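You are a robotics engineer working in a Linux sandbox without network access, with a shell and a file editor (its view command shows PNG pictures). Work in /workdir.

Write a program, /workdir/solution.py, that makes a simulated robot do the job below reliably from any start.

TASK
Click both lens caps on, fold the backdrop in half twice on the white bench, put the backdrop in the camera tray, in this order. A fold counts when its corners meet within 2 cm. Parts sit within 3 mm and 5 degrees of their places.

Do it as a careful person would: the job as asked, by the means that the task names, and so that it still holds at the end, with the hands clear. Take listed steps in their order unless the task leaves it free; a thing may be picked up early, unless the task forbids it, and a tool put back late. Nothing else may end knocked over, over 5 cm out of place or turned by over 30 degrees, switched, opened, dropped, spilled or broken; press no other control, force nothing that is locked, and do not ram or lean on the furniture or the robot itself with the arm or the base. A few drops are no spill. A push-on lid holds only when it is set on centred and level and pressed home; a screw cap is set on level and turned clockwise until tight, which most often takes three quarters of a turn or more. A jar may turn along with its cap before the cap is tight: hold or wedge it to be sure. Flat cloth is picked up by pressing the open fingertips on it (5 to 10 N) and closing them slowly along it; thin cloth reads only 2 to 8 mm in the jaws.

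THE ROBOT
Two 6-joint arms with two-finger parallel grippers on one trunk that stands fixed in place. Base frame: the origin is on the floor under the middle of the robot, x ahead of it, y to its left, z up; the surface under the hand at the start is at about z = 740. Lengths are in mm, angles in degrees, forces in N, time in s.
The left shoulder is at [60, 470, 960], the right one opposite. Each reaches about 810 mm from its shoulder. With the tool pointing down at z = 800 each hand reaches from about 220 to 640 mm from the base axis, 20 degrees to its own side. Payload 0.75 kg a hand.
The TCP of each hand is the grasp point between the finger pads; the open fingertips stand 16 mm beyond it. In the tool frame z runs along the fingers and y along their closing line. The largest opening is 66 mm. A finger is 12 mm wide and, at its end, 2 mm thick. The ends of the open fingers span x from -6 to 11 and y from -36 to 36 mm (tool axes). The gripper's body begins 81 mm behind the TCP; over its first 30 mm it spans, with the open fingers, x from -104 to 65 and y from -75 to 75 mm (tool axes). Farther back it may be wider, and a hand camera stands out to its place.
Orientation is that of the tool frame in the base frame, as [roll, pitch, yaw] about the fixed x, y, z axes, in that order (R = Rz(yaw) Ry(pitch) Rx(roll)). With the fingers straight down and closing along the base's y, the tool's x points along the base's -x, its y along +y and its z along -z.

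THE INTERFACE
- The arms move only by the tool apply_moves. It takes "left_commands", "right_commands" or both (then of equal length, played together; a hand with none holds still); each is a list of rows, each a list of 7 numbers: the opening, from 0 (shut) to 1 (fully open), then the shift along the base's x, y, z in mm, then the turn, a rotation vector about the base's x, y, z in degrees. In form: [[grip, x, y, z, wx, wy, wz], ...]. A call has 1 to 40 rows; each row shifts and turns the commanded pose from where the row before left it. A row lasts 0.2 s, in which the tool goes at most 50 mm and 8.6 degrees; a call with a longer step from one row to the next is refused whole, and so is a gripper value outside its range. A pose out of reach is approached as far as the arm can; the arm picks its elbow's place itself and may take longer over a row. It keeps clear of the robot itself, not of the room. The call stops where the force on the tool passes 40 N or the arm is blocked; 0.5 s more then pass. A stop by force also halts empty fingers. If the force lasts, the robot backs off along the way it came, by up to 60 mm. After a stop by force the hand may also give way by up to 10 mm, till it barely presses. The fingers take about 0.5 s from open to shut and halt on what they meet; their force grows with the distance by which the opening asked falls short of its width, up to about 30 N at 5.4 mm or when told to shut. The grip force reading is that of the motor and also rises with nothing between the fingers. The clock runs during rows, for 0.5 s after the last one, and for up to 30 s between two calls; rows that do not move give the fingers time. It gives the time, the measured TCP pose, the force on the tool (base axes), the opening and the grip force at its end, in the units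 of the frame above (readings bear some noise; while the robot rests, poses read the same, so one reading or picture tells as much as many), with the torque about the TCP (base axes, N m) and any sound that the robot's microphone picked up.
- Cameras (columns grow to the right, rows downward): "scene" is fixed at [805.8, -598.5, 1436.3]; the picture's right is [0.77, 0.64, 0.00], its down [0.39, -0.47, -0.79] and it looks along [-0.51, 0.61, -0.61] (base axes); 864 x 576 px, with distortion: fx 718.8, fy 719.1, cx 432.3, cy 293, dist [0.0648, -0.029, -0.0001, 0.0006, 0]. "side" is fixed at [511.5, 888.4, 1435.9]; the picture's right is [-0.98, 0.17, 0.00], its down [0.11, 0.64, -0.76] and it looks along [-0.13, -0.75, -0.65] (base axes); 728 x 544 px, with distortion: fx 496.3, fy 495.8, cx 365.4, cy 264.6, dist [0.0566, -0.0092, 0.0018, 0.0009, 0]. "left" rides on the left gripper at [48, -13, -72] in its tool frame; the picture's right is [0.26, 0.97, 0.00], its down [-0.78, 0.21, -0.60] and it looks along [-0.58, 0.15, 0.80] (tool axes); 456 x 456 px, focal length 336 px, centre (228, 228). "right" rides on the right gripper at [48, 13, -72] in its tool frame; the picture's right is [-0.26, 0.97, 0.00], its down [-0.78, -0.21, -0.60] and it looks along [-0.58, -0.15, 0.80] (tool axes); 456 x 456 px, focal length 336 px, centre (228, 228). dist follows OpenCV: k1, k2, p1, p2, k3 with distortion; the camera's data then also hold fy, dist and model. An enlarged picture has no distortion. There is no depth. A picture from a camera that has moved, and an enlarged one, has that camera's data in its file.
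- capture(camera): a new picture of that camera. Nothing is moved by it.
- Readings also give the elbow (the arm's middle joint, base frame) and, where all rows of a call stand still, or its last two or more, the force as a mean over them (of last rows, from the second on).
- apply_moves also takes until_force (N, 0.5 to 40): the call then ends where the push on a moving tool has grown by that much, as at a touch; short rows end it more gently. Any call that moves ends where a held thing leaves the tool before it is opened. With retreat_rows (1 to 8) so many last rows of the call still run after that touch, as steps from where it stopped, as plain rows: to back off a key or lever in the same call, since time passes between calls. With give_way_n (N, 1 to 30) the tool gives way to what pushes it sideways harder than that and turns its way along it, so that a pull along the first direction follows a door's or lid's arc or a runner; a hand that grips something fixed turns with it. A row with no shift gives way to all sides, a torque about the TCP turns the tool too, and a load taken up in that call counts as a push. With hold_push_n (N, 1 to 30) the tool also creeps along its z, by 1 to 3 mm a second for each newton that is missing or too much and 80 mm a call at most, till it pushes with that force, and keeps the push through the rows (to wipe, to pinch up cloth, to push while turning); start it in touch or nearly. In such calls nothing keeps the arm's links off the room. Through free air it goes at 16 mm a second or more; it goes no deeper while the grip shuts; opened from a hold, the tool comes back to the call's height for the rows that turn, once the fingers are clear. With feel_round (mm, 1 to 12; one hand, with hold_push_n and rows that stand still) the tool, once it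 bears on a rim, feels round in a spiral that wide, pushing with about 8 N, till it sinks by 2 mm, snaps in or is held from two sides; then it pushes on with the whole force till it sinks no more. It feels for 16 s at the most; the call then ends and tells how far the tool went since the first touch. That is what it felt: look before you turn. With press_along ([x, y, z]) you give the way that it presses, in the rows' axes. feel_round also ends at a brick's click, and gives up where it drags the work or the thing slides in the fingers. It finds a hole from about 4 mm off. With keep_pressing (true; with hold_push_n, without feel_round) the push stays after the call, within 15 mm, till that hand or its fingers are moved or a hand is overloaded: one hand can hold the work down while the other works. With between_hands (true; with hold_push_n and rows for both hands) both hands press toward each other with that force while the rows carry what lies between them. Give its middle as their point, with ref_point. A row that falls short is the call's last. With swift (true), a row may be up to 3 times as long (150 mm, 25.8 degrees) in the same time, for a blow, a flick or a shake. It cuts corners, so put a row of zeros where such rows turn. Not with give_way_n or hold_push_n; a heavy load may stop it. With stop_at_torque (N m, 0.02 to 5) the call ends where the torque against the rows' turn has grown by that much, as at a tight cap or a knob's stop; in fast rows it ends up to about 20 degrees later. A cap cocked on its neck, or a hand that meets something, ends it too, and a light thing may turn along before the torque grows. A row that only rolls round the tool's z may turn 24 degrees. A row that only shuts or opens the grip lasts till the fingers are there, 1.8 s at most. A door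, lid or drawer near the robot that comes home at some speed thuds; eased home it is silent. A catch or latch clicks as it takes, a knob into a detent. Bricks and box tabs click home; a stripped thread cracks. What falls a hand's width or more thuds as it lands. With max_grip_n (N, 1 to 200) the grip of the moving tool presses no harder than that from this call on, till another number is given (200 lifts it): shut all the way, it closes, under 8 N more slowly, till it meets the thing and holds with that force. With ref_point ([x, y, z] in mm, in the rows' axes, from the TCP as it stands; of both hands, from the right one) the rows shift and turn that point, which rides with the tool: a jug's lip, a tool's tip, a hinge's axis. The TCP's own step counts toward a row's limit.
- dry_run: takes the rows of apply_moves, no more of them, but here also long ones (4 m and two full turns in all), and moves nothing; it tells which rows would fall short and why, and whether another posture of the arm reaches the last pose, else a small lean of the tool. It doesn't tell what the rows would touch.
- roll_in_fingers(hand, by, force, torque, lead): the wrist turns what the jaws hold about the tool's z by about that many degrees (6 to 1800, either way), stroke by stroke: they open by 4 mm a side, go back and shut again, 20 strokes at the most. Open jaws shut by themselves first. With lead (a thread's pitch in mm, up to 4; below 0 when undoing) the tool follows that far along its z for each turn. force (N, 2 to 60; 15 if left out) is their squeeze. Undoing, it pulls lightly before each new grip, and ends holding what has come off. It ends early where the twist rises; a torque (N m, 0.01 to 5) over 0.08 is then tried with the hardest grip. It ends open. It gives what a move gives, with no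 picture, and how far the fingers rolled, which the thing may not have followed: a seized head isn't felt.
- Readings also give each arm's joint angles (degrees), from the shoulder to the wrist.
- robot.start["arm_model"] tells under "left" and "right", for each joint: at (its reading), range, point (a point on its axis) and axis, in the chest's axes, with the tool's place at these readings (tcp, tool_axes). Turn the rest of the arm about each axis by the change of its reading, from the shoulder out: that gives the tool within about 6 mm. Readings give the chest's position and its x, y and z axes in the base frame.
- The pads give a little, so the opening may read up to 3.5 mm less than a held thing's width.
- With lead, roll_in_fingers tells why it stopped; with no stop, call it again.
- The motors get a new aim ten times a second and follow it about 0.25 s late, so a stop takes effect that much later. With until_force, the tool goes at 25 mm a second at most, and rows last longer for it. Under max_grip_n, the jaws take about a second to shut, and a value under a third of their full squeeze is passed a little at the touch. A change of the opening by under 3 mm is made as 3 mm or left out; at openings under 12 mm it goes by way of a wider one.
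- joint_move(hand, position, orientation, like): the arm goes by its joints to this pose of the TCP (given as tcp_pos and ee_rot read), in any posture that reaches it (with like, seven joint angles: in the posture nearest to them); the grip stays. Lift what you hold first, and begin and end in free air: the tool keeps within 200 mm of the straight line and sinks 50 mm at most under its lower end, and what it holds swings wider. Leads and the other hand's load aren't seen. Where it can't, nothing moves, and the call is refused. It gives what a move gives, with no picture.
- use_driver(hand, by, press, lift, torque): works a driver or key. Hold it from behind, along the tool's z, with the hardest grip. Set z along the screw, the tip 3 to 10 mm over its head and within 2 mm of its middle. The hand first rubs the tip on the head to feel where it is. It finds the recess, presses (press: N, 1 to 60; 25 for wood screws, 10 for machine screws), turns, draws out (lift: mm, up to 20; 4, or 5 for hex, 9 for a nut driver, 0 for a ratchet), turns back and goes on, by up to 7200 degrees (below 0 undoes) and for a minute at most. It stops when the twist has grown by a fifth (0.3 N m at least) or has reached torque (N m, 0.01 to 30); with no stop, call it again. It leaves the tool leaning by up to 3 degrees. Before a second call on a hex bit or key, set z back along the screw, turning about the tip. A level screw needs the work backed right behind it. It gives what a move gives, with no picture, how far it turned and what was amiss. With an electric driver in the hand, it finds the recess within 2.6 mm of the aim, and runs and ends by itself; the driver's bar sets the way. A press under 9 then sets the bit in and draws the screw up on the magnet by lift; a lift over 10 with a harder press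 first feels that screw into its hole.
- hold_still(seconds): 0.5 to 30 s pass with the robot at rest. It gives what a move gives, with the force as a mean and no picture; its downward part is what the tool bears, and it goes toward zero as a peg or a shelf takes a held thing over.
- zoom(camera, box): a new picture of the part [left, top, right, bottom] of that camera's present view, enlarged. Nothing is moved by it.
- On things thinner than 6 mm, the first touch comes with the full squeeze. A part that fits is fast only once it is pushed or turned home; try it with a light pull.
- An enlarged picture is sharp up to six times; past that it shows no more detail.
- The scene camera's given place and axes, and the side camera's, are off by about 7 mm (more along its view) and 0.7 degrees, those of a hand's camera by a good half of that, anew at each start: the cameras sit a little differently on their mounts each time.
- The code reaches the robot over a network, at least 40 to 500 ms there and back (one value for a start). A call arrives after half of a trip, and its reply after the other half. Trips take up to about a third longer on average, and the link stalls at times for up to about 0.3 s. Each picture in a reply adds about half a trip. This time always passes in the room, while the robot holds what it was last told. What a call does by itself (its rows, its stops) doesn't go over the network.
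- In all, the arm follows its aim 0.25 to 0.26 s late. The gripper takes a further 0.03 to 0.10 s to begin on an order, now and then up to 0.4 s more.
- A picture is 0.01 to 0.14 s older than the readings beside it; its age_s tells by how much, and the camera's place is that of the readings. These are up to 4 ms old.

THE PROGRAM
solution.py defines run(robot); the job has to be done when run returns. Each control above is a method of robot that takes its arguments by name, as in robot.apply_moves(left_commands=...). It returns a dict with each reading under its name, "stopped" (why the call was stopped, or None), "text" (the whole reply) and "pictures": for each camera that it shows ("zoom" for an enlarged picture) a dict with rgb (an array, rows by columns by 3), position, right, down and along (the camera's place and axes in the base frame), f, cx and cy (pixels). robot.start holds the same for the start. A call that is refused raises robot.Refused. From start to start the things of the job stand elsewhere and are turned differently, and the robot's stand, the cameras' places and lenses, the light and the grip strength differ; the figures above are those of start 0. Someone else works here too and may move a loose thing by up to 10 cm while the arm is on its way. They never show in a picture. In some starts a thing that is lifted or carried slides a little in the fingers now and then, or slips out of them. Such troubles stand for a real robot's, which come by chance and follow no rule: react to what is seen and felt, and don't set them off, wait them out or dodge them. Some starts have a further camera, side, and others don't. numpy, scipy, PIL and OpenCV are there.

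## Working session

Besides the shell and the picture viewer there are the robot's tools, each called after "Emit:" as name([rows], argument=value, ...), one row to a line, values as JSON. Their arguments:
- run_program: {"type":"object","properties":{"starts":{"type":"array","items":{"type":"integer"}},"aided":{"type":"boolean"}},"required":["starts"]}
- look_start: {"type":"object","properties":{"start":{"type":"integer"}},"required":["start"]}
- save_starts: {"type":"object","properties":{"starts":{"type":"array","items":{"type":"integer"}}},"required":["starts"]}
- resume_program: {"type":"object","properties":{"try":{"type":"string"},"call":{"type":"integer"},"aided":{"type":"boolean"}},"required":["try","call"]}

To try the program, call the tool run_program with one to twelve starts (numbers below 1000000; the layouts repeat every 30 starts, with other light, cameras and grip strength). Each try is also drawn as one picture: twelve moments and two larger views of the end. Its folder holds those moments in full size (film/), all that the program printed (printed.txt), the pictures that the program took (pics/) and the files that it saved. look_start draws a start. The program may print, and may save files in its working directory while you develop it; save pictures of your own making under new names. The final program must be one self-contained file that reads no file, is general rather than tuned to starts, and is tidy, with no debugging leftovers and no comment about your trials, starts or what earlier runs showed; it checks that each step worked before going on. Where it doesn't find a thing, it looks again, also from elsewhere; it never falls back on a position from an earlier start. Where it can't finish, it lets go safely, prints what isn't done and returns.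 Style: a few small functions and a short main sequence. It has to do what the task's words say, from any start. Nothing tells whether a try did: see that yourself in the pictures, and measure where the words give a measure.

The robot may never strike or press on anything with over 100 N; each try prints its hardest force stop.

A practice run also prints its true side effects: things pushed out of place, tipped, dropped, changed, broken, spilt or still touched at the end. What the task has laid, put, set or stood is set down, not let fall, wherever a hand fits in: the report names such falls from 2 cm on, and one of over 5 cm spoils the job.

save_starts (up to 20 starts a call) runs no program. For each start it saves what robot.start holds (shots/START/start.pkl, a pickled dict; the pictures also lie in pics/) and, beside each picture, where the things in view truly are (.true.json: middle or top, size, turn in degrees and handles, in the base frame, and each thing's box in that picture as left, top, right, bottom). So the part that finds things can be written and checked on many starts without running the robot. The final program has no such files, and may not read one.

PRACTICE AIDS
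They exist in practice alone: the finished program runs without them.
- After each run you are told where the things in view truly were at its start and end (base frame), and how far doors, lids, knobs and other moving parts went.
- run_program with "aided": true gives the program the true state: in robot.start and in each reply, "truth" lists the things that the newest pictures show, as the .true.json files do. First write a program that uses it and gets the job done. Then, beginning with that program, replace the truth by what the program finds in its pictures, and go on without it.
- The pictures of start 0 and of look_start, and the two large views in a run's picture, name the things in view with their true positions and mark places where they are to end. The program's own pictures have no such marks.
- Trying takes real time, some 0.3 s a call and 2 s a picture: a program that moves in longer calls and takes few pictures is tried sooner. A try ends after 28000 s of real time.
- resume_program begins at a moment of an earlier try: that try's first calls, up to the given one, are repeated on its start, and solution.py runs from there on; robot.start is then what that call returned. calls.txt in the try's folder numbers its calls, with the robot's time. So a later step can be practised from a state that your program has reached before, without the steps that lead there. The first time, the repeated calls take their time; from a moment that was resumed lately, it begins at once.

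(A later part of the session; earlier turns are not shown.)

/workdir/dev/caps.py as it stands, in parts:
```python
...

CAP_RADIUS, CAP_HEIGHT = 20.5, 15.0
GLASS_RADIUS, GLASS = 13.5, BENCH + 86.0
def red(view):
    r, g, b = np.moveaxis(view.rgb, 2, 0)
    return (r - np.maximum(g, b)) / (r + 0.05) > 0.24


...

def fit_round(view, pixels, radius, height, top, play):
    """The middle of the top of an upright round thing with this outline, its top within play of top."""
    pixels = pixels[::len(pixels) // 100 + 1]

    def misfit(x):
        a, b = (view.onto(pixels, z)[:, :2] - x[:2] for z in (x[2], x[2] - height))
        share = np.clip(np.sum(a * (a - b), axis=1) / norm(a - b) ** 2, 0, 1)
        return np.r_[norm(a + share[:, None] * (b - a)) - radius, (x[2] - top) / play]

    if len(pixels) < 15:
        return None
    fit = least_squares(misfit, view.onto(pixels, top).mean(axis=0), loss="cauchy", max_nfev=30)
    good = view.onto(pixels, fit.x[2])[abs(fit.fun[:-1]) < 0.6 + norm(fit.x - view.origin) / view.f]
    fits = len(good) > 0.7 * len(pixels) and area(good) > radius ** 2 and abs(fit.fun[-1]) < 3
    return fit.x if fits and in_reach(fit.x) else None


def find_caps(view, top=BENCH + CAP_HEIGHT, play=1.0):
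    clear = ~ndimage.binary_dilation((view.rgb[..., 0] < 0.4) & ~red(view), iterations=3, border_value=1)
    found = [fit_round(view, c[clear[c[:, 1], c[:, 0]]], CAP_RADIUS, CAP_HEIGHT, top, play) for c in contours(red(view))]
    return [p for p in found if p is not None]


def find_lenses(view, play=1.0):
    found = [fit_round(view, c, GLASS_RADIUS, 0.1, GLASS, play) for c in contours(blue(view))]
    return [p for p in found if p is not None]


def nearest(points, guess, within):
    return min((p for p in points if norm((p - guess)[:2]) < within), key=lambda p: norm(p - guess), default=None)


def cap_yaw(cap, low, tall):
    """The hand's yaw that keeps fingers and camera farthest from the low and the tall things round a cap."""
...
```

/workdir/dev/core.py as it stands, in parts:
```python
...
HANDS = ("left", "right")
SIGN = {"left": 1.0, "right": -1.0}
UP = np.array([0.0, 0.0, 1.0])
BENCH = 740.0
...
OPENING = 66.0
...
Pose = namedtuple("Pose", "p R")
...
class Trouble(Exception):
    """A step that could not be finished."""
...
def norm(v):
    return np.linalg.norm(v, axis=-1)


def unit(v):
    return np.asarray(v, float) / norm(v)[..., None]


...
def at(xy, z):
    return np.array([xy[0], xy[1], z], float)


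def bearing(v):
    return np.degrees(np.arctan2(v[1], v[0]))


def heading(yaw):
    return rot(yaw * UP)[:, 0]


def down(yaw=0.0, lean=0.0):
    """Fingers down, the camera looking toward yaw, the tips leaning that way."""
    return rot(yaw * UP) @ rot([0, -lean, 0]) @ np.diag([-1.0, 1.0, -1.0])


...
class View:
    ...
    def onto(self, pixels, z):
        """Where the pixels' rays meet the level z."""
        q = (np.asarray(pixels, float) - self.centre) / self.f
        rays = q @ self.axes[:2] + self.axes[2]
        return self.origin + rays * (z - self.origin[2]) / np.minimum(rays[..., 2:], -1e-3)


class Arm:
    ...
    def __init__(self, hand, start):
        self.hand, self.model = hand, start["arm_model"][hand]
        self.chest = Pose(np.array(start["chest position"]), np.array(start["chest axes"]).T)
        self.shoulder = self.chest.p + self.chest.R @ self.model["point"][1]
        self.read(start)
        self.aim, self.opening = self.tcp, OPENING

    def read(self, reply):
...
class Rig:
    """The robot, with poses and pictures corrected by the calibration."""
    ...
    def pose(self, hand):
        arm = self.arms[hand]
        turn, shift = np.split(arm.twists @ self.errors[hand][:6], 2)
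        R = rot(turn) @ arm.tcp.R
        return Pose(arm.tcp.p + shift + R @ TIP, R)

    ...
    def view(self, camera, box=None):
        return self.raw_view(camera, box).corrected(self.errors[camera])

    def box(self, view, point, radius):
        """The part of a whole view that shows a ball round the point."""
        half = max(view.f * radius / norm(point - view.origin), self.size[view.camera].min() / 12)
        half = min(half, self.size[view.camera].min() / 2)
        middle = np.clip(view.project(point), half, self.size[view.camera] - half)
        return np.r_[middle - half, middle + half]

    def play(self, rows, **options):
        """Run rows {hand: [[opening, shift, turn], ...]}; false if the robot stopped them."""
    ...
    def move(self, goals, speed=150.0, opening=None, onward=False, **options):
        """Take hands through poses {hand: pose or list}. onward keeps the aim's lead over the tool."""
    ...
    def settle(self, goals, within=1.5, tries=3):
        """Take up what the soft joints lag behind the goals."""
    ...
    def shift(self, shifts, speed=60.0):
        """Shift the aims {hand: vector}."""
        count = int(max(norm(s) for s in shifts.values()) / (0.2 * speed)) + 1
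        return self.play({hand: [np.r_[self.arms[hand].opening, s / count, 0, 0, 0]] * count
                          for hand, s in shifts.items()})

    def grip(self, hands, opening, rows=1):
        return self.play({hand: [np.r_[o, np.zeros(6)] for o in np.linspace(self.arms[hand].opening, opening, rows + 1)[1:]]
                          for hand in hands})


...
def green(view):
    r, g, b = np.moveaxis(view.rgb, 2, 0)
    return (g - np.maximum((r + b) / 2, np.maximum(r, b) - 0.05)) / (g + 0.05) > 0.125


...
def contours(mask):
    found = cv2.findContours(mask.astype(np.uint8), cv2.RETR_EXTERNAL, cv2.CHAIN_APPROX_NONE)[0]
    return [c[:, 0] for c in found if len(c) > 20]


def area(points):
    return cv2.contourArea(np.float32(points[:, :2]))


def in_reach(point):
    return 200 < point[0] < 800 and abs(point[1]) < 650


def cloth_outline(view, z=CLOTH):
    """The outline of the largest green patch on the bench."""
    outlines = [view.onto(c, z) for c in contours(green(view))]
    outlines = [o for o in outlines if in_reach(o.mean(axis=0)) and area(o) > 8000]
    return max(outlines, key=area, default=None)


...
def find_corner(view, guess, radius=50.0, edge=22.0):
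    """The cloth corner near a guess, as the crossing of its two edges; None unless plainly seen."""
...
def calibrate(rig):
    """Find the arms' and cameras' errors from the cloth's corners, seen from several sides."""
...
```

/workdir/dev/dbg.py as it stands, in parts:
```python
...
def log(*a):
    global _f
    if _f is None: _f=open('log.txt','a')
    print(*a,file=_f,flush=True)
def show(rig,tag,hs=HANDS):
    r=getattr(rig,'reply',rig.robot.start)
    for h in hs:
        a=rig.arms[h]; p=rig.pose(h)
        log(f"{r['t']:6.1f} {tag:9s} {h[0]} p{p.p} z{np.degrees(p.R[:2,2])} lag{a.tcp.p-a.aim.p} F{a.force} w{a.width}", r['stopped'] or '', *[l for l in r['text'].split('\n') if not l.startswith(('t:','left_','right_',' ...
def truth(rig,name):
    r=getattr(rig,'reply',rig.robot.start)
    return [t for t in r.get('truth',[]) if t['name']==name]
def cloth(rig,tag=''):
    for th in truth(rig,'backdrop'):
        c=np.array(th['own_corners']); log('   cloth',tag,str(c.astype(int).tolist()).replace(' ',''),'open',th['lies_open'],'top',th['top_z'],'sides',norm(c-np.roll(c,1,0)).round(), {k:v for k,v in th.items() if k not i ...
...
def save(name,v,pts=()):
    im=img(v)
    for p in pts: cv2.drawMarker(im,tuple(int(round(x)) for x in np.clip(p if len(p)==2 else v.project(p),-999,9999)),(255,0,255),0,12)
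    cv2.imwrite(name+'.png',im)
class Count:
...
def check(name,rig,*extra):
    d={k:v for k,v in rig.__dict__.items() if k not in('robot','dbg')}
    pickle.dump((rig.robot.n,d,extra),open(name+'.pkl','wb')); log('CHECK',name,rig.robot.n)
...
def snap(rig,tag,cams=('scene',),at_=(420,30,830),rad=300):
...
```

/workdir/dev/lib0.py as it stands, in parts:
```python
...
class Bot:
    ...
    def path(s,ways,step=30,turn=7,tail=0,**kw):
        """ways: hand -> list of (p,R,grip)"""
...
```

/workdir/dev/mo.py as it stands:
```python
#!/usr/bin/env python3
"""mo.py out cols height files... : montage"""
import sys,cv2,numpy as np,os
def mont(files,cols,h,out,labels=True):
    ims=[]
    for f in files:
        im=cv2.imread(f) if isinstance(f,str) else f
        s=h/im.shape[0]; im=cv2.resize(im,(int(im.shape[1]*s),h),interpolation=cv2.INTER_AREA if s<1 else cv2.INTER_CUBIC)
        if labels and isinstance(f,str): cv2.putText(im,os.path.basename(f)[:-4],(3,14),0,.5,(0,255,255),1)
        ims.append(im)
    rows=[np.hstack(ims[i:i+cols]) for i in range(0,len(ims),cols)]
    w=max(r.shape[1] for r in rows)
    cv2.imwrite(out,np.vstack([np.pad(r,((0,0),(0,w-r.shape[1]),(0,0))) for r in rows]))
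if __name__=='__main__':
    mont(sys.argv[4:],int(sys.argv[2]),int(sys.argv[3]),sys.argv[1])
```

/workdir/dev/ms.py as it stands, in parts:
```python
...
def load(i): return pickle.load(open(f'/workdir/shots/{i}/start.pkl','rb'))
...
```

View /workdir/dev/o.png

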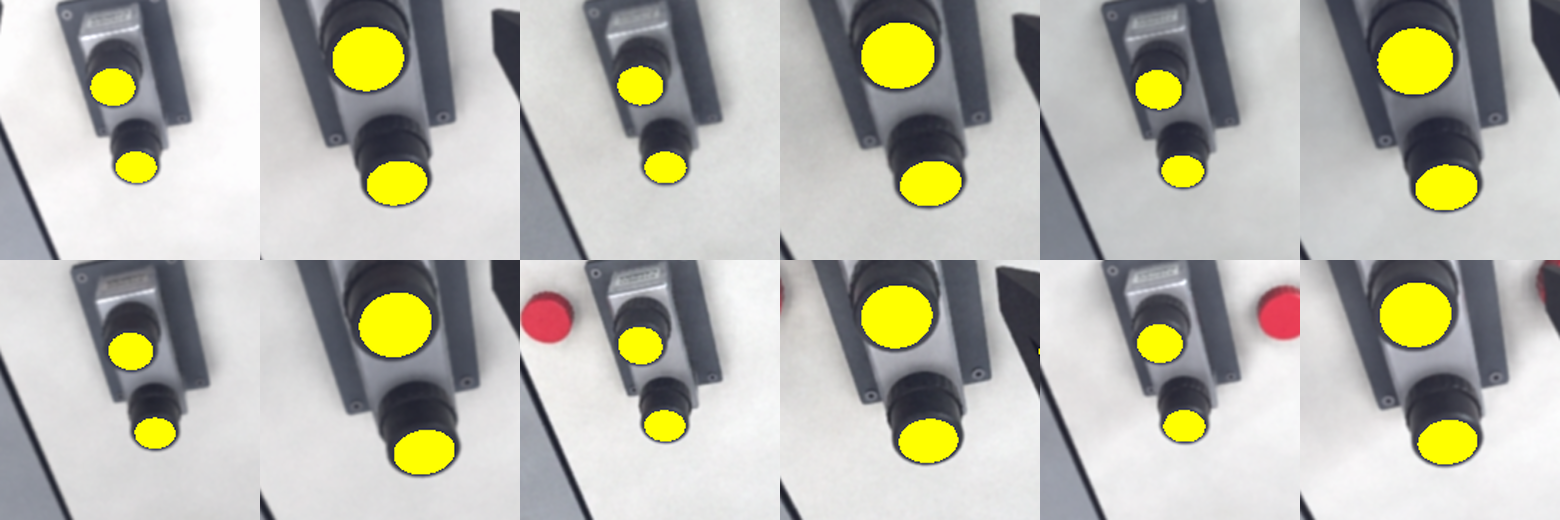

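```bash
cd /workdir && python3 - <<'EOF'
import re
s=open('dev/caps.py').read()
a=s.index('def fit_round'); b=s.index('def find_caps')
s=s[:a]+'''def fit_round(view, pixels, radius, height, top, play):
    """The middle of the top of an upright round thing with this outline; its top lies about play off top."""
    if len(pixels) < 15:
        return None
    pixels = pixels[::len(pixels) // 100 + 1]
    guess = view.onto(pixels, top).mean(axis=0)
    grain = 0.3 + norm(guess - view.origin) / view.f

    def misfit(x):
        a, b = (view.onto(pixels, z)[:, :2] - x[:2] for z in (x[2], x[2] - height))
        share = np.clip(np.sum(a * (a - b), axis=1) / norm(a - b) ** 2, 0, 1)
        gaps = (norm(a + share[:, None] * (b - a)) - x[3]) / grain
        return np.r_[gaps / (1 + gaps ** 2) ** 0.25, (x[2] - top) / play, (x[3] - radius) / grain * 2]

    fit = least_squares(misfit, np.r_[guess, radius], max_nfev=30)
    good = view.onto(pixels, fit.x[2])[abs(fit.fun[:-2]) < 1]
    fits = len(good) > 0.7 * len(pixels) and area(good) > radius ** 2 and norm(fit.fun[-2:]) < 4
    return fit.x[:3] if fits and in_reach(fit.x) else None


'''+s[b:]
s=s.replace('play=1.0','play=2.0').replace('20.5, 15.0','20.3, 15.0')
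open('dev/caps.py','w').write(s)
EOF
cat > dev/t.py <<'EOF'
import sys; sys.path.insert(0,'/workdir/dev')
from dbg import *
from caps import *
import json
for s in (0,1,8,15,18,28):
    V=pickle.load(open(f'/workdir/runs/010_start{s}/V.pkl','rb'))
    print(s,[t['centre'] for t in json.load(open(f'/workdir/shots/{s}/pics/000_side.true.json'))['things'] if t['name']=='lens cap'])
    for k in ('scene','over','l0','z3'):
        t=time.time(); print('  ',k,find_caps(V[k]),'L',find_lenses(V[k]),round(time.time()-t,2))
EOF
python3 dev/t.py | sed 's/array//g; s/  */ /g'
cat > solution.py <<'EOF'
import sys; sys.path.insert(0,'/workdir/dev')
from dbg import *
from caps import *
R='right'
def go(rig,p,yaw=0,speed=150,opening=None,within=None):
    g={R:Pose(np.array(p,float),down(yaw))}; ok=rig.move(g,speed,opening)
    if within: rig.settle(g,within)
    return ok
def closeup(rig,p,rad,name):
    v=rig.view(R); v=rig.view(R,rig.box(v,p,rad)); save(name,v); return v
def run(robot):
    rig=Rig(Count(robot)); cs=calibrate(rig); check('cal',rig,cs)
    rig.move({'left':Pose(np.array([330,250,950.]),down()),'right':Pose(np.array([330,-250,980.]),down(0,-10))})
    rig.grip([R],OPENING)
    v=rig.view(R); caps=find_caps(v); lenses=find_lenses(v); log('caps',caps,'lenses',lenses)
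    if len(caps)<2:
        go(rig,[400,-200,980]); v=rig.view(R); caps+=[c for c in find_caps(v) if nearest(caps,c,30) is None]; log(caps)
    edge=cloth_outline(rig.view('scene'))[::4]
    for i,lens in enumerate(lenses):
        go(rig,lens+[0,0,35],within=4); lenses[i]=nearest(find_lenses(closeup(rig,lens,35,f'lens{i}')),lens,20); log('lens',lenses[i])
    for i,(cap,lens) in enumerate(zip(caps,lenses)):
        low=list(edge)+[c+20*heading(a) for c in caps[i+1:] for a in range(0,360,30)]
        yaw=cap_yaw(cap,low,lenses); log('yaw',yaw)
        go(rig,at(cap,GLASS+35),yaw,opening=OPENING)
        go(rig,at(cap,BENCH+35),yaw,80,within=4)
        cap=nearest(find_caps(closeup(rig,cap,40,f'cap{i}')),cap,20); log('cap',cap,[t['centre'] for t in truth(rig,'lens cap')])
        go(rig,at(cap,BENCH+18),yaw,40,within=2); show(rig,'over',[R])
        rig.move({R:Pose(at(cap,BENCH+4),down(yaw))},20,onward=True); show(rig,'down',[R])
        rig.grip([R],0,4); show(rig,'grip',[R])
        go(rig,at(cap,GLASS+40),yaw,100); show(rig,'up',[R])
        go(rig,lens+[0,0,20],within=3); 
        p=rig.pose(R); held=nearest(find_caps(closeup(rig,p.p+10*UP,35,f'held{i}'),p.p[2]+11,5),p.p,20); log('held',held-p.p)
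        goal=lens+(CAP_HEIGHT+3)*UP-(held-p.p)
        g={R:Pose(goal,down())}; rig.move(g,30,onward=True); rig.settle(g,1.2,4); show(rig,'hover',[R]); log('   off',rig.pose(R).p-goal,[(t['centre'],t['tilt']) for t in truth(rig,'lens cap')])
        rig.play({R:[np.zeros(7)]*8},hold_push_n=20,feel_round=5); show(rig,'feel',[R]); log('   off',rig.pose(R).p-goal,[(t['centre'],t['tilt']) for t in truth(rig,'lens cap')])
        rig.grip([R],55,2); show(rig,'open',[R])
        go(rig,lens+[0,0,45],0,60); show(rig,'away',[R])
        log('seen',find_caps(closeup(rig,lens,40,f'on{i}'),GLASS+4,8),lens,[(t['centre'],t['tilt']) for t in truth(rig,'lens cap')])
    check('caps',rig,cs,lenses)
EOF
```

```text
0 [[328.0, -154.0, 747.0], [311.0, -340.0, 747.0]]
 scene [([ 313.6, -339.2, 754.7]), ([ 331.4, -153.9, 754.6])] L [([ 532.7, -291.6, 826.1]), ([ 466. , -291.3, 826.1])] 0.37
 over [([ 309.4, -341.5, 754.5]), ([ 328.6, -155.1, 754.5])] L [([ 527.6, -293.8, 826.2]), ([ 459.4, -292.9, 826.2])] 0.07
 l0 [] L [([ 527.4, -293.2, 826.5]), ([ 459.3, -292.4, 826.4])] 0.04
 z3 [] L [([ 459.6, -292.2, 826.1])] 0.01
1 [[291.0, -140.0, 747.0], [406.0, -206.0, 747.0]]
 scene [([393.4, 639.5, 754.9]), ([ 294.2, -139.5, 754.7])] L [([ 534. , -281.5, 826. ])] 0.21
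 over [([ 406.3, -203.6, 754.5]), ([ 290.9, -137.3, 754.4])] L [([ 527.7, -288.7, 826.1]), ([ 459.3, -288.3, 826.3])] 0.08
 l0 [([ 406. , -202.1, 753.9])] L [([ 527.9, -287.5, 826.6]), ([ 459.1, -287.4, 826.6])] 0.02
 z3 [] L [([ 458.9, -287.1, 826.8])] 0.01
8 [[495.0, -158.0, 747.0], [343.0, -307.0, 747.0]]
 scene [([396.4, 636.6, 754.9]), ([ 348.4, -307. , 754.7])] L [([ 535. , -284.5, 826. ])] 0.28
 over [([ 499.6, -158.3, 754.3]), ([ 345.1, -308.4, 754.6])] L [([ 530.5, -290.7, 826.2]), ([ 462. , -290.3, 826.5])] 0.1
 l0 [] L [([ 529.6, -289.7, 826.7]), ([ 461.2, -289.5, 826.9])] 0.06
 z3 [] L [([ 461.6, -289.3, 826.8])] 0.01
15 [[468.0, -151.0, 747.0], [386.0, -282.0, 747.0]]
 scene [([ 390. , -274. , 754.6]), ([ 471.3, -142.4, 754.7])] L [([ 531.8, -284.2, 825.9]), ([ 464.6, -284.3, 825.9])] 0.38
 over [([ 473.7, -143.9, 754.2]), ([ 391.7, -276.5, 754.5])] L [([ 533.8, -283.3, 826. ]), ([ 465.7, -283.5, 826. ])] 0.1
 l0 [([ 391.2, -275.3, 754.9])] L [([ 534.6, -282.3, 826.3]), ([ 466.3, -282.7, 826. ])] 0.03
 z3 [] L [([ 466. , -282.6, 826. ])] 0.01
18 [[309.0, -250.0, 747.0], [469.0, -375.0, 747.0]]
 scene [([ 468.6, -370.4, 754.8]), ([ 309.5, -247.6, 754.7])] L [([ 528.5, -289.3, 826. ]), ([ 462.6, -289.3, 826.2])] 0.22
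 over [([ 468.6, -374.2, 754.6]), ([ 308.6, -249.6, 755. ])] L [([ 526.7, -288.4, 826.1]), ([ 459.4, -288.6, 826.1])] 0.11
 l0 [([ 468.8, -373.9, 754.2])] L [([ 526.9, -288.3, 826.1]), ([ 459.7, -288.4, 826. ])] 0.05
 z3 [] L [([ 460.2, -288.3, 825.4])] 0.01
28 [[503.0, -205.0, 747.0], [356.0, -198.0, 747.0]]
 scene [([ 502. , -202.9, 754.9]), ([ 355.5, -195.1, 754.8])] L [([ 527. , -288.1, 825.9]), ([ 458.3, -288.3, 826. ])] 0.12
 over [([ 502.1, -203.3, 754.5]), ([ 354.4, -196.3, 754.7])] L [([ 526. , -288.2, 826. ]), ([ 458.6, -288.5, 826.1])] 0.06
 l0 [] L [([ 527. , -288.4, 826.1]), ([ 459.3, -288.7, 826. ])] 0.02
 z3 [] L [([ 459.5, -288.4, 825.9])] 0.01
```

Emit:
run_program(starts=[0,8,15,28], aided=true)

```text
start 0: the program ran to its end; ended at 97 s after 82 calls; force stops 0; side effects: none; picture: runs/011_start0/film.png
truly, at the start (base frame, mm): lens cap middle [328.0, -154.0, 747.0], turned -96.0 degrees; lens cap middle [311.0, -340.0, 747.0], turned -103.0 degrees; backdrop middle [495.0, 29.0, 751.0], its own corners [[350.0, 154.0, 741.0], [403.0, -125.0, 741.0], [639.0, -96.0, 741.0], [592.0, 188.0, 741.0]], 53% lying open; white bench top [595.0, 470.0, 740.0], turned -90.0 degrees; backdrop tray top [465.0, 405.0, 744.0], turned -90.0 degrees; camera tray middle [465.0, 405.0, 757.0], turned -90.0 degrees
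truly, at the end (base frame, mm): lens cap middle [461.0, -290.0, 821.0], turned -97.0 degrees; lens cap middle [531.0, -290.0, 825.0], turned -100.0 degrees; backdrop middle [495.0, 29.0, 751.0], its own corners [[350.0, 154.0, 741.0], [403.0, -125.0, 741.0], [639.0, -96.0, 741.0], [592.0, 188.0, 741.0]], 53% lying open; white bench top [595.0, 470.0, 740.0], turned -90.0 degrees; backdrop tray top [465.0, 405.0, 744.0], turned -90.0 degrees; camera tray middle [465.0, 405.0, 757.0], turned -90.0 degrees; filter bowl middle [575.0, -630.0, 790.0], turned -90.0 degrees; stack tube middle [525.0, 610.0, 790.0], turned -90.0 degrees; test slug middle [395.0, 640.0, 752.0], turned -90.0 degrees

start 8: the program crashed; ended at 71 s after 72 calls; force stops 0; side effects: cam cap1 is still touched; picture: runs/011_start8/film.png
truly, at the start (base frame, mm): lens cap middle [495.0, -158.0, 747.0], turned -106.0 degrees; lens cap middle [343.0, -307.0, 747.0], turned -81.0 degrees; backdrop middle [495.0, 29.0, 751.0], its own corners [[350.0, 154.0, 741.0], [403.0, -125.0, 741.0], [639.0, -96.0, 741.0], [592.0, 188.0, 741.0]], 53% lying open; white bench top [595.0, 470.0, 740.0], turned -90.0 degrees; backdrop tray top [465.0, 405.0, 744.0], turned -90.0 degrees
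truly, at the end (base frame, mm): lens cap middle [529.0, -290.0, 821.0], turned -97.0 degrees; lens cap middle [461.0, -291.0, 849.0], turned -81.0 degrees; backdrop middle [495.0, 29.0, 751.0], its own corners [[350.0, 154.0, 741.0], [403.0, -125.0, 741.0], [639.0, -96.0, 741.0], [592.0, 188.0, 741.0]], 53% lying open; white bench top [595.0, 470.0, 740.0], turned -90.0 degrees; backdrop tray top [465.0, 405.0, 744.0], turned -90.0 degrees; camera tray middle [465.0, 405.0, 757.0], turned -90.0 degrees; filter bowl middle [575.0, -630.0, 790.0], turned -90.0 degrees; stack tube middle [525.0, 610.0, 790.0], turned -90.0 degrees; test slug middle [395.0, 640.0, 752.0], turned -90.0 degrees
Traceback (most recent call last):
  File "solution.py", line 32, in run
    p=rig.pose(R); held=nearest(find_caps(closeup(rig,p.p+10*UP,35,f'held{i}'),p.p[2]+11,5),p.p,20); log('held',held-p.p)
                                                                                                                ~~~~^~~~
TypeError: unsupported operand type(s) for -: 'NoneType' and 'float'

start 15: the program crashed; ended at 87 s after 74 calls; force stops 0; side effects: cam cap1 is still touched; picture: runs/011_start15/film.png
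truly, at the start (base frame, mm): lens cap middle [468.0, -151.0, 747.0], turned -68.0 degrees; lens cap middle [386.0, -282.0, 747.0], turned -95.0 degrees; backdrop middle [495.0, 29.0, 751.0], its own corners [[350.0, 154.0, 741.0], [403.0, -125.0, 741.0], [639.0, -96.0, 741.0], [592.0, 188.0, 741.0]], 53% lying open; white bench top [595.0, 470.0, 740.0], turned -90.0 degrees; backdrop tray top [465.0, 405.0, 744.0], turned -90.0 degrees; camera tray middle [465.0, 405.0, 757.0], turned -90.0 degrees
truly, at the end (base frame, mm): lens cap middle [529.0, -290.0, 821.0], turned -9.0 degrees; lens cap middle [462.0, -291.0, 849.0], turned -96.0 degrees; backdrop middle [495.0, 29.0, 751.0], its own corners [[350.0, 154.0, 741.0], [403.0, -125.0, 741.0], [639.0, -96.0, 741.0], [592.0, 188.0, 741.0]], 53% lying open; white bench top [595.0, 470.0, 740.0], turned -90.0 degrees; backdrop tray top [465.0, 405.0, 744.0], turned -90.0 degrees; camera tray middle [465.0, 405.0, 757.0], turned -90.0 degrees; filter bowl middle [575.0, -630.0, 790.0], turned -90.0 degrees; stack tube middle [525.0, 610.0, 790.0], turned -90.0 degrees
Traceback (most recent call last):
  File "solution.py", line 32, in run
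    p=rig.pose(R); held=nearest(find_caps(closeup(rig,p.p+10*UP,35,f'held{i}'),p.p[2]+11,5),p.p,20); log('held',held-p.p)
                                                                                                                ~~~~^~~~
TypeError: unsupported operand type(s) for -: 'NoneType' and 'float'

start 28: the program crashed; ended at 106 s after 74 calls; force stops 0; side effects: cam cap1 is still touched; picture: runs/011_start28/film.png
truly, at the start (base frame, mm): lens cap middle [503.0, -205.0, 747.0], turned -91.0 degrees; lens cap middle [356.0, -198.0, 747.0], turned -123.0 degrees; backdrop middle [495.0, 29.0, 751.0], its own corners [[350.0, 154.0, 741.0], [403.0, -125.0, 741.0], [639.0, -96.0, 741.0], [592.0, 188.0, 741.0]], 53% lying open; white bench top [595.0, 470.0, 740.0], turned -90.0 degrees; backdrop tray top [465.0, 405.0, 744.0], turned -90.0 degrees; camera tray middle [465.0, 405.0, 757.0], turned -90.0 degrees
truly, at the end (base frame, mm): lens cap middle [529.0, -290.0, 821.0], turned -10.0 degrees; lens cap middle [465.0, -290.0, 852.0], turned -124.0 degrees; backdrop middle [495.0, 29.0, 751.0], its own corners [[350.0, 154.0, 741.0], [403.0, -125.0, 741.0], [639.0, -96.0, 741.0], [592.0, 188.0, 741.0]], 53% lying open; white bench top [595.0, 470.0, 740.0], turned -90.0 degrees; backdrop tray top [465.0, 405.0, 744.0], turned -90.0 degrees; camera tray middle [465.0, 405.0, 757.0], turned -90.0 degrees; filter bowl middle [575.0, -630.0, 790.0], turned -90.0 degrees; stack tube middle [525.0, 610.0, 790.0], turned -90.0 degrees; test slug middle [395.0, 640.0, 752.0], turned -90.0 degrees
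Traceback (most recent call last):
  File "solution.py", line 32, in run
    p=rig.pose(R); held=nearest(find_caps(closeup(rig,p.p+10*UP,35,f'held{i}'),p.p[2]+11,5),p.p,20); log('held',held-p.p)
                                                                                                                ~~~~^~~~
TypeError: unsupported operand type(s) for -: 'NoneType' and 'float'
```

```bash
cd /workdir && cat runs/011_start0/log.txt | cut -c1-420; for s in 8 15 28; do grep -E "held|off|feel|seen" runs/011_start$s/log.txt | cut -c1-400; done; python3 dev/mo.py dev/o.png 5 300 $(for s in 0 8 15; do for n in cap0 held0 on0 cap1 held1; do echo runs/011_start$s/$n.png; done; done)
```

```text
CHECK cal 18
caps [array([ 310. , -341.3,  754.6]), array([ 329. , -154.7,  754.6])] lenses [array([ 528.4, -293.4,  826.1]), array([ 460.2, -292.6,  826.2])]
lens [ 528.1 -292.1  826.5]
lens [ 459.9 -291.6  826.5]
yaw 0
cap [ 310.7 -340.   753.1] [[328.0, -154.0, 747.0], [311.0, -340.0, 747.0]]
  41.9 over      r p[ 310.3 -340.8  756.6] z[-0.1  0.2] lag[-3.9 -3.8  5.8] F[-5.8 -3.6  1.5] w66.1 
  43.5 down      r p[ 310.3 -340.2  744.7] z[-0.2 -0.4] lag[-4.3 -3.6  6.5] F[-3.8 -2.7  3.6] w66.1 
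  45.9 grip      r p[ 311.7 -339.1  744.6] z[-0.1 -0.2] lag[-3.  -2.5  6.4] F[-4.6 -3.   5.7] w39.8 
  48.0 up        r p[ 301.9 -341.8  861.9] z[-1.1  0.5] lag[-6.6 -4.  -4.2] F[ 0.4  0.7 -6.3] w39.8 
held [-0.1  0.3  8.6]
  57.1 hover     r p[ 528.6 -291.4  835.3] z[-0.1  0.1] lag[-4.9 -1.6 -2.9] F[3.6 0.6 1.4] w39.8 
   off [ 0.5  1.1 -0.6] [([328.0, -154.0, 747.0], 0), ([528.0, -290.0, 837.0], 1)]
  61.3 feel      r p[ 534.3 -291.7  821.8] z[1.6 0.7] lag[0. 0. 0.] F[1.5 1.5 6.2] w39.6 stopped in row 8 (right hand): it sank and bears again, or is held from two sides; the commanded pose is now the measured one the right tool went since the first touch: [1.6, -1.1, -8.1] stopped in row 8 (right hand): it sank and bears again, or is held from two sides; the commanded pose is now the measured one
   off [  6.1   0.7 -14.1] [([328.0, -154.0, 747.0], 0), ([532.0, -290.0, 824.0], 20)]
  62.7 open      r p[ 534.4 -291.8  821.9] z[1.6 0.7] lag[0.1 0.  0.1] F[-2.2 -0.4  0.7] w54.5 
  64.4 away      r p[ 525.2 -293.6  855.4] z[-1.2 -0.5] lag[ -2.1  -1.8 -16.3] F[ 1.  -0.3 -5. ] w54.5 
seen [] [ 528.1 -292.1  826.5] [([328.0, -154.0, 747.0], 0), ([531.0, -290.0, 825.0], 19)]
yaw 0
cap [ 328.6 -153.4  753.4] [[328.0, -154.0, 747.0], [531.0, -290.0, 825.0]]
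  74.1 over      r p[ 328.3 -154.3  756.9] z[ 0.  -0.3] lag[ 1.3 -4.3  6.8] F[-5.3 -6.2  3.2] w65.5 
  75.7 down      r p[ 328.4 -152.6  745.9] z[-0.1 -0.1] lag[ 0.9 -3.4  8.6] F[-3.9 -5.1  3.2] w65.5 
  77.9 grip      r p[ 328.5 -151.9  745.3] z[-0.1  0. ] lag[ 1.  -2.7  8.1] F[-4.6 -5.2  2.7] w39.8 
  80.0 up        r p[ 326.3 -156.7  856.8] z[-0.7 -1. ] lag[-0.5 -3.4 -9.3] F[-0.1  0.4 -6.4] w39.8 
held [ 1.  -0.4  8.2]
  88.7 hover     r p[ 457.7 -291.   834.6] z[-0.3 -0.1] lag[ 3.3 -1.3  3.7] F[0.7 0.1 0.5] w39.8 
   off [-1.2  0.2 -1.7] [([459.0, -290.0, 837.0], 0), ([531.0, -290.0, 825.0], 19)]
  93.2 feel      r p[ 460.2 -291.3  818.3] z[-0.7  0.1] lag[0. 0. 0.] F[-3.2 -1.5  1.8] w39.8 stopped in row 8 (right hand): it sank and bears again, or is held from two sides; the commanded pose is now the measured one the right tool went since the first touch: [0.1, -0.4, -1.2] heard: snap stopped in row 8 (right hand): it sank and bears again, or is held from two sides; the commanded pose is now the measured one
   off [  1.3  -0.1 -18. ] [([461.0, -290.0, 821.0], 0), ([531.0, -290.0, 825.0], 19)]
  94.6 open      r p[ 460.7 -291.1  818.2] z[-0.5  0.2] lag[0.4 0.2 0. ] F[5.5 2.3 1.2] w54.7 
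  96.3 away      r p[ 456.7 -292.6  858.4] z[-1.7 -0.3] lag[ -2.3  -1.3 -13.3] F[-0.7 -0.3 -5.3] w54.7 
seen [array([ 460.5, -291.8,  827.5])] [ 459.9 -291.6  826.5] [([461.0, -290.0, 821.0], 0), ([531.0, -290.0, 825.0], 19)]
CHECK caps 82
held [-1.3 -0.1  8.5]
   off [-3.3 -0.2 -4.3] [([525.0, -290.0, 833.0], 1), ([343.0, -307.0, 747.0], 0)]
  51.3 feel      r p[ 531.9 -287.7  819.9] z[-0.  0.] lag[0. 0. 0.] F[-5.8 -2.9  0.5] w40.0 stopped in row 8 (right hand): it sank and bears again, or is held from two sides; the commanded pose is now the measured one the right tool went since the first touch: [-0.3, -0.4, -1.1] heard: snap stopped in row 8 (right hand): it sank and bears again, or is held from two sides; the commanded pose is now
   off [  0.9   0.1 -16.6] [([529.0, -290.0, 821.0], 0), ([343.0, -307.0, 747.0], 0)]
seen [array([ 530.6, -288. ,  827.9])] [ 529.8 -287.9  826.9] [([529.0, -290.0, 821.0], 0), ([343.0, -307.0, 747.0], 0)]
held [-0.4 -0.7  4.8]
   off [-0.4  0.8  3.6] [([528.0, -289.0, 841.0], 0), ([386.0, -282.0, 747.0], 0)]
  65.3 feel      r p[ 535.6 -281.7  821.9] z[ 0.5 -0. ] lag[0. 0. 0.] F[2.6 0.5 3.6] w39.8 stopped in row 8 (right hand): it sank and bears again, or is held from two sides; the commanded pose is now the measured one the right tool went since the first touch: [-0.9, -1.4, -11.8] heard: snap stopped in row 8 (right hand): it sank and bears again, or is held from two sides; the commanded pose is now
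   off [  1.9  -0.3 -17.7] [([529.0, -290.0, 821.0], 2), ([386.0, -282.0, 747.0], 0)]
seen [array([ 534.7, -282. ,  826.8])] [ 533.3 -282.2  826.4] [([529.0, -290.0, 821.0], 0), ([386.0, -282.0, 747.0], 0)]
held [1.1 0.1 7.6]
   off [1.5 1.1 4.7] [([530.0, -289.0, 842.0], 1), ([356.0, -198.0, 747.0], 0)]
  79.3 feel      r p[ 529.2 -287.3  818.3] z[1.  0.2] lag[0. 0. 0.] F[1.5 0.8 6. ] w39.6 stopped in row 8 (right hand): it sank and bears again, or is held from two sides; the commanded pose is now the measured one the right tool went since the first touch: [-0.7, -1.5, -12.5] heard: snap stopped in row 8 (right hand): it sank and bears again, or is held from two sides; the commanded pose is now t
   off [  2.5   0.5 -18.1] [([529.0, -290.0, 821.0], 2), ([356.0, -198.0, 747.0], 0)]
seen [array([ 528.3, -287.5,  827.5])] [ 527.9 -287.6  826. ] [([529.0, -290.0, 821.0], 0), ([356.0, -198.0, 747.0], 0)]
```

View /workdir/dev/o.png

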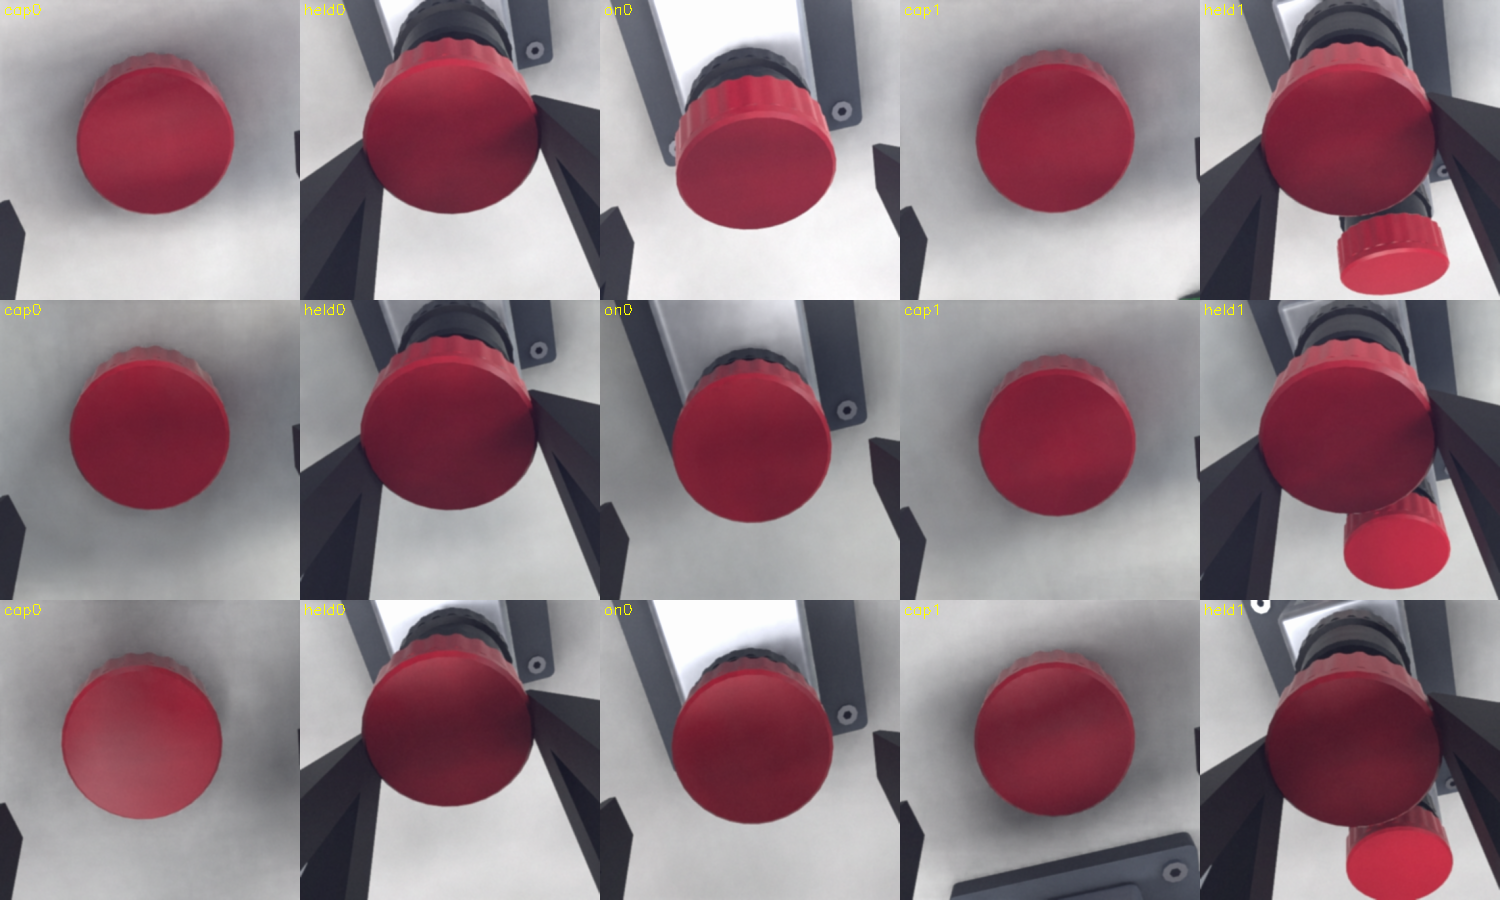

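```bash
cd /workdir
python3 - <<'EOF'
import pickle
s=pickle.load(open('/workdir/shots/0/start.pkl','rb'))
for h in ('left','right'): print(h, s['arm_model'][h]['range'], s['arm_model'][h]['at'])
s=open('/workdir/dev/caps.py').read()
s=s.replace('(r + 0.05) > 0.24','(r + 0.05) > 0.17')
s+='''

def close_up(rig, hand, point, radius):
    return rig.view(hand, rig.box(rig.view(hand), point, radius))


def lower(rig, goals, heights, speed=30.0):
    """Come down over the goals in stages: joints that keep their direction keep their lag, so it can be taken up."""
    for stage, height in enumerate(heights):
        rig.move({hand: Pose(g.p + height * UP, g.R) for hand, g in goals.items()}, speed, onward=stage > 0)
        log('      lower', height, *[rig.pose(h).p - g.p for h, g in goals.items()])


def rise(rig, hands, z, speed=100.0):
    rig.move({h: Pose(at(rig.pose(h).p, max(z, rig.pose(h).p[2])), rig.pose(h).R) for h in hands}, speed)


def search(rig, find, count):
    """Look over the bench with the hand cameras, from one place after another, till so many things are found."""
    found = []
    for x, y, yaw in ((330, 250, 0), (330, 130, 0), (430, 300, 0), (380, 170, 50), (400, 350, -50)):
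        rig.move({h: Pose(np.array([x, SIGN[h] * y, BENCH + 240]), down(SIGN[h] * yaw, -10)) for h in HANDS},
                 speed=200, opening=OPENING)
        for hand in HANDS[::-1]:
            found += [p for p in find(rig.view(hand)) if nearest(found, p, 30) is None]
            if len(found) >= count:
                return found
    return found


def locate_lenses(rig):
    """The hand that is to cap the lenses, and their places as that hand sees them, the nearer one first."""
    lenses = sorted(search(rig, find_lenses, 2), key=lambda p: p[0])
    if len(lenses) != 2:
        raise Trouble("the two lenses were not found")
    hand = min(HANDS, key=lambda h: norm(rig.arms[h].shoulder - lenses[0]))
    for i, lens in enumerate(lenses):
        rig.move({hand: Pose(lens + 35 * UP, down())})
        seen = nearest(find_lenses(close_up(rig, hand, lens, 35)), lens, 20)
        lenses[i] = lens if seen is None else seen
    return hand, lenses


def pick_cap(rig, hand, lenses):
    """Take a loose cap from the bench; where it stood, or None if the hand came up empty."""
    def loose(view):
        return [p for p in find_caps(view) if nearest(lenses, p, 450) is not None]

    caps = search(rig, loose, 1)
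    if not caps:
        raise Trouble("no loose lens cap was found")
    cap = min(caps, key=lambda p: norm(p - lenses[0]))
    rig.move({hand: Pose(cap + [-10, 0, 150], down())})
    view = rig.view(hand)
    others = [view.onto(c[::4], BENCH + 8) for c in contours(green(view) | red(view))]
    cap = nearest(loose(view), cap, 120)
    if cap is None:
        return None
    R = down(cap_yaw(cap, [p for points in others for p in points if norm(p - cap) > 35], lenses))
    rig.move({hand: [Pose(at(cap, GLASS + 40), R), Pose(at(cap, BENCH + 35), R)]}, speed=100)
    cap = nearest(find_caps(close_up(rig, hand, cap, 40)), cap, 15)
    if cap is not None:
        lower(rig, {hand: Pose(at(cap, BENCH + 3), R)}, (20, 12, 0), speed=20)
        rig.grip([hand], 0, rows=4); show(rig, 'grip', [hand])
    rise(rig, [hand], GLASS + 50)
    return Pose(at(cap, BENCH + 3), R) if cap is not None and holds_cap(rig, hand) else None


def holds_cap(rig, hand):
    return abs(rig.arms[hand].width - 2 * CAP_RADIUS) < 4


def press_cap(rig, hand, lens):
    """Set the held cap on a lens and press it home; true if it clicked."""
    for _ in range(3):
        rig.move({hand: Pose(lens + 50 * UP, down())}, speed=100)
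        lower(rig, {hand: Pose(lens, down())}, (32,))
        tips = rig.pose(hand).p
        top = nearest(find_caps(close_up(rig, hand, tips + 10 * UP, 35), tips[2] + 10, 5.0), tips, 15)
        log('   held', None if top is None else top - tips)
        if top is None or not holds_cap(rig, hand):
            return False
        goal = Pose(lens + CAP_HEIGHT * UP - (top - tips), down())
        for height in (17, 9, 2):
            rig.move({hand: Pose(goal.p + height * UP, goal.R)}, 30, onward=True); log('      lower', height, rig.pose(hand).p - goal.p)
        if norm((rig.pose(hand).p - goal.p)[:2]) < 2:
            break
    rig.play({hand: [np.zeros(7)] * 8}, hold_push_n=20, feel_round=5)
    log('   feel', rig.pose(hand).p - goal.p, [l for l in rig.reply['text'].split('\\n') if 'heard' in l or 'went' in l])
    return "snap" in rig.reply["text"]


def cap_lenses(rig):
    hand, lenses = locate_lenses(rig)
    for lens in lenses:
        for _ in range(4):
            place = pick_cap(rig, hand, lenses)
            clicked = place is not None and press_cap(rig, hand, lens)
            if not clicked and holds_cap(rig, hand):
                rise(rig, [hand], GLASS + 50)
                rig.move({hand: [Pose(at(place.p, GLASS + 45), place.R), Pose(place.p + 20 * UP, place.R)]}, speed=100)
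                lower(rig, {hand: place}, (10, -2), speed=20)
            rig.grip([hand], 56, rows=2)
            rise(rig, [hand], GLASS + 50, speed=60)
            if clicked and nearest(find_caps(close_up(rig, hand, lens, 40), GLASS + 2, 4.0), lens, 4) is not None:
                break
            log('   RETRY cap')
        else:
            raise Trouble("a lens cap would not click on")
'''
open('/workdir/dev/caps.py','w').write(s)
EOF
cat > dev/cloth.py <<'EOF'
from caps import *
from dbg import log, show, save, snap, cloth, truth

def grip_pose(corner, edge, opening=48, inset=-3, depth=14, yaw=None, lean=0):
    """edge: direction along the held edge from the corner; closing is along it."""
    side = -unit(np.sqrt(2) * corner.out + edge)
    return Pose(corner.p + (opening / 2 + inset) * edge + depth * side, down(bearing(side) if yaw is None else yaw, lean))

def press(rig, goals, opening=48, depth=9):
    rig.move({h: Pose(g.p + 25 * UP, g.R) for h, g in goals.items()}, speed=80, opening=opening)
    for height in (18, 9):
        rig.move({h: Pose(g.p + height * UP, g.R) for h, g in goals.items()}, 30, onward=True)
    rig.shift({h: UP * (g.p[2] - depth - rig.pose(h).p[2] + rig.arms[h].tcp.p[2] - rig.arms[h].aim.p[2]) for h, g in goals.items()}, 20)
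    show(rig, 'press', goals)
    if not rig.grip(list(goals), 0, 8): rig.grip(list(goals), 0)
EOF
cat > solution.py <<'EOF'
import sys; sys.path.insert(0,'/workdir/dev')
from dbg import *
from cloth import *
def run(robot):
    rig=Rig(Count(robot)); cs=calibrate(rig); check('cal',rig,cs)
    cap_lenses(rig); check('caps',rig,cs)
    cor=dict(left=cs[0],right=cs[1])
    gp=lambda h,c: grip_pose(c,heading(bearing(c.out)+SIGN[h]*135))
    rig.move({h:Pose(gp(h,c).p+80*UP,gp(h,c).R) for h,c in cor.items()},opening=OPENING)
    cor={h:find_corner(rig.view(h),c) or c for h,c in cor.items()}
    g={h:gp(h,c) for h,c in cor.items()}
    press(rig,g); show(rig,'shut')
    rig.move({h:Pose(v.p+80*UP,v.R) for h,v in g.items()},speed=80); show(rig,'up'); cloth(rig)
    rig.move({h:Pose(np.array([400,20+SIGN[h]*150,1100.]),down()) for h in HANDS},speed=120); show(rig,'hang'); snap(rig,'hang',('scene','side'),(400,20,930),330)
    check('hang',rig,cs)
    for w in (170,180,190,200):
        rig.move({h:Pose(np.array([400,20+SIGN[h]*w,1100.]),down()) for h in HANDS},speed=50); show(rig,f'w{w}'); snap(rig,f'w{w}',('scene',),(400,20,930),330)
EOF
```

```text
left [[-175.0, 175.0], [-104.0, 70.0], [0.0, 0.0], [2.0, 178.0], [-175.0, 175.0], [-105.0, 126.0], [-175.0, 175.0]] [51.35, 14.3, 0.0, 80.53, -0.02, 86.03, 51.24]
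right [[-175.0, 175.0], [-104.0, 70.0], [0.0, 0.0], [2.0, 178.0], [-175.0, 175.0], [-105.0, 126.0], [-175.0, 175.0]] [41.49, 11.12, 0.0, 83.99, -0.02, 85.55, 41.41]
```

Emit:
run_program(starts=[0,8,15,28], aided=true)

```text
start 0: the program ran to its end; ended at 186 s after 139 calls; force stops 0; side effects: backdrop is still touched; picture: runs/012_start0/film.png
truly, at the start (base frame, mm): lens cap middle [328.0, -154.0, 747.0], turned -96.0 degrees; lens cap middle [311.0, -340.0, 747.0], turned -103.0 degrees; backdrop middle [495.0, 29.0, 751.0], its own corners [[350.0, 154.0, 741.0], [403.0, -125.0, 741.0], [639.0, -96.0, 741.0], [592.0, 188.0, 741.0]], 53% lying open; white bench top [595.0, 470.0, 740.0], turned -90.0 degrees; backdrop tray top [465.0, 405.0, 744.0], turned -90.0 degrees; camera tray middle [465.0, 405.0, 757.0], turned -90.0 degrees
truly, at the end (base frame, mm): lens cap middle [529.0, -290.0, 821.0], turned -98.0 degrees; lens cap middle [461.0, -290.0, 821.0], turned -104.0 degrees; backdrop middle [420.0, 21.0, 958.0], its own corners [[371.0, 199.0, 1090.0], [386.0, -153.0, 1088.0], [424.0, -175.0, 797.0], [409.0, 224.0, 808.0]], 16% lying open; white bench top [595.0, 470.0, 740.0], turned -90.0 degrees; backdrop tray top [465.0, 405.0, 744.0], turned -90.0 degrees; camera tray middle [465.0, 405.0, 757.0], turned -90.0 degrees

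start 8: the program ran to its end; ended at 127 s after 113 calls; force stops 0; side effects: backdrop is still touched; picture: runs/012_start8/film.png
truly, at the start (base frame, mm): lens cap middle [495.0, -158.0, 747.0], turned -106.0 degrees; lens cap middle [343.0, -307.0, 747.0], turned -81.0 degrees; backdrop middle [495.0, 29.0, 751.0], its own corners [[350.0, 154.0, 741.0], [403.0, -125.0, 741.0], [639.0, -96.0, 741.0], [592.0, 188.0, 741.0]], 53% lying open; white bench top [595.0, 470.0, 740.0], turned -90.0 degrees; backdrop tray top [465.0, 405.0, 744.0], turned -90.0 degrees
truly, at the end (base frame, mm): lens cap middle [529.0, -290.0, 821.0], turned -67.0 degrees; lens cap middle [461.0, -290.0, 821.0], turned -81.0 degrees; backdrop middle [419.0, 19.0, 953.0], its own corners [[374.0, 198.0, 1086.0], [385.0, -156.0, 1086.0], [425.0, -177.0, 793.0], [409.0, 222.0, 803.0]], 15% lying open; white bench top [595.0, 470.0, 740.0], turned -90.0 degrees; backdrop tray top [465.0, 405.0, 744.0], turned -90.0 degrees; camera tray middle [465.0, 405.0, 757.0], turned -90.0 degrees

start 15: the program ran to its end; ended at 128 s after 103 calls; force stops 0; side effects: backdrop is still touched; picture: runs/012_start15/film.png
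truly, at the start (base frame, mm): lens cap middle [468.0, -151.0, 747.0], turned -68.0 degrees; lens cap middle [386.0, -282.0, 747.0], turned -95.0 degrees; backdrop middle [495.0, 29.0, 751.0], its own corners [[350.0, 154.0, 741.0], [403.0, -125.0, 741.0], [639.0, -96.0, 741.0], [592.0, 188.0, 741.0]], 53% lying open; white bench top [595.0, 470.0, 740.0], turned -90.0 degrees; backdrop tray top [465.0, 405.0, 744.0], turned -90.0 degrees; camera tray middle [465.0, 405.0, 757.0], turned -90.0 degrees
truly, at the end (base frame, mm): lens cap middle [529.0, -290.0, 821.0], turned -9.0 degrees; lens cap middle [461.0, -290.0, 821.0], turned -96.0 degrees; backdrop middle [419.0, 1.0, 970.0], its own corners [[377.0, 190.0, 1086.0], [386.0, -162.0, 1094.0], [459.0, -204.0, 838.0], [414.0, 188.0, 802.0]], 17% lying open; white bench top [595.0, 470.0, 740.0], turned -90.0 degrees; backdrop tray top [465.0, 405.0, 744.0], turned -90.0 degrees; camera tray middle [465.0, 405.0, 757.0], turned -90.0 degrees

start 28: the program ran to its end; ended at 171 s after 113 calls; force stops 0; side effects: backdrop is still touched; picture: runs/012_start28/film.png
truly, at the start (base frame, mm): lens cap middle [503.0, -205.0, 747.0], turned -91.0 degrees; lens cap middle [356.0, -198.0, 747.0], turned -123.0 degrees; backdrop middle [495.0, 29.0, 751.0], its own corners [[350.0, 154.0, 741.0], [403.0, -125.0, 741.0], [639.0, -96.0, 741.0], [592.0, 188.0, 741.0]], 53% lying open; white bench top [595.0, 470.0, 740.0], turned -90.0 degrees; backdrop tray top [465.0, 405.0, 744.0], turned -90.0 degrees; camera tray middle [465.0, 405.0, 757.0], turned -90.0 degrees
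truly, at the end (base frame, mm): lens cap middle [461.0, -290.0, 821.0], turned -11.0 degrees; lens cap middle [529.0, -290.0, 821.0], turned -122.0 degrees; backdrop middle [416.0, 23.0, 945.0], its own corners [[381.0, 194.0, 1089.0], [397.0, -154.0, 1095.0], [422.0, -163.0, 771.0], [419.0, 234.0, 804.0]], 13% lying open; white bench top [595.0, 470.0, 740.0], turned -90.0 degrees; backdrop tray top [465.0, 405.0, 744.0], turned -90.0 degrees; camera tray middle [465.0, 405.0, 757.0], turned -90.0 degrees
```

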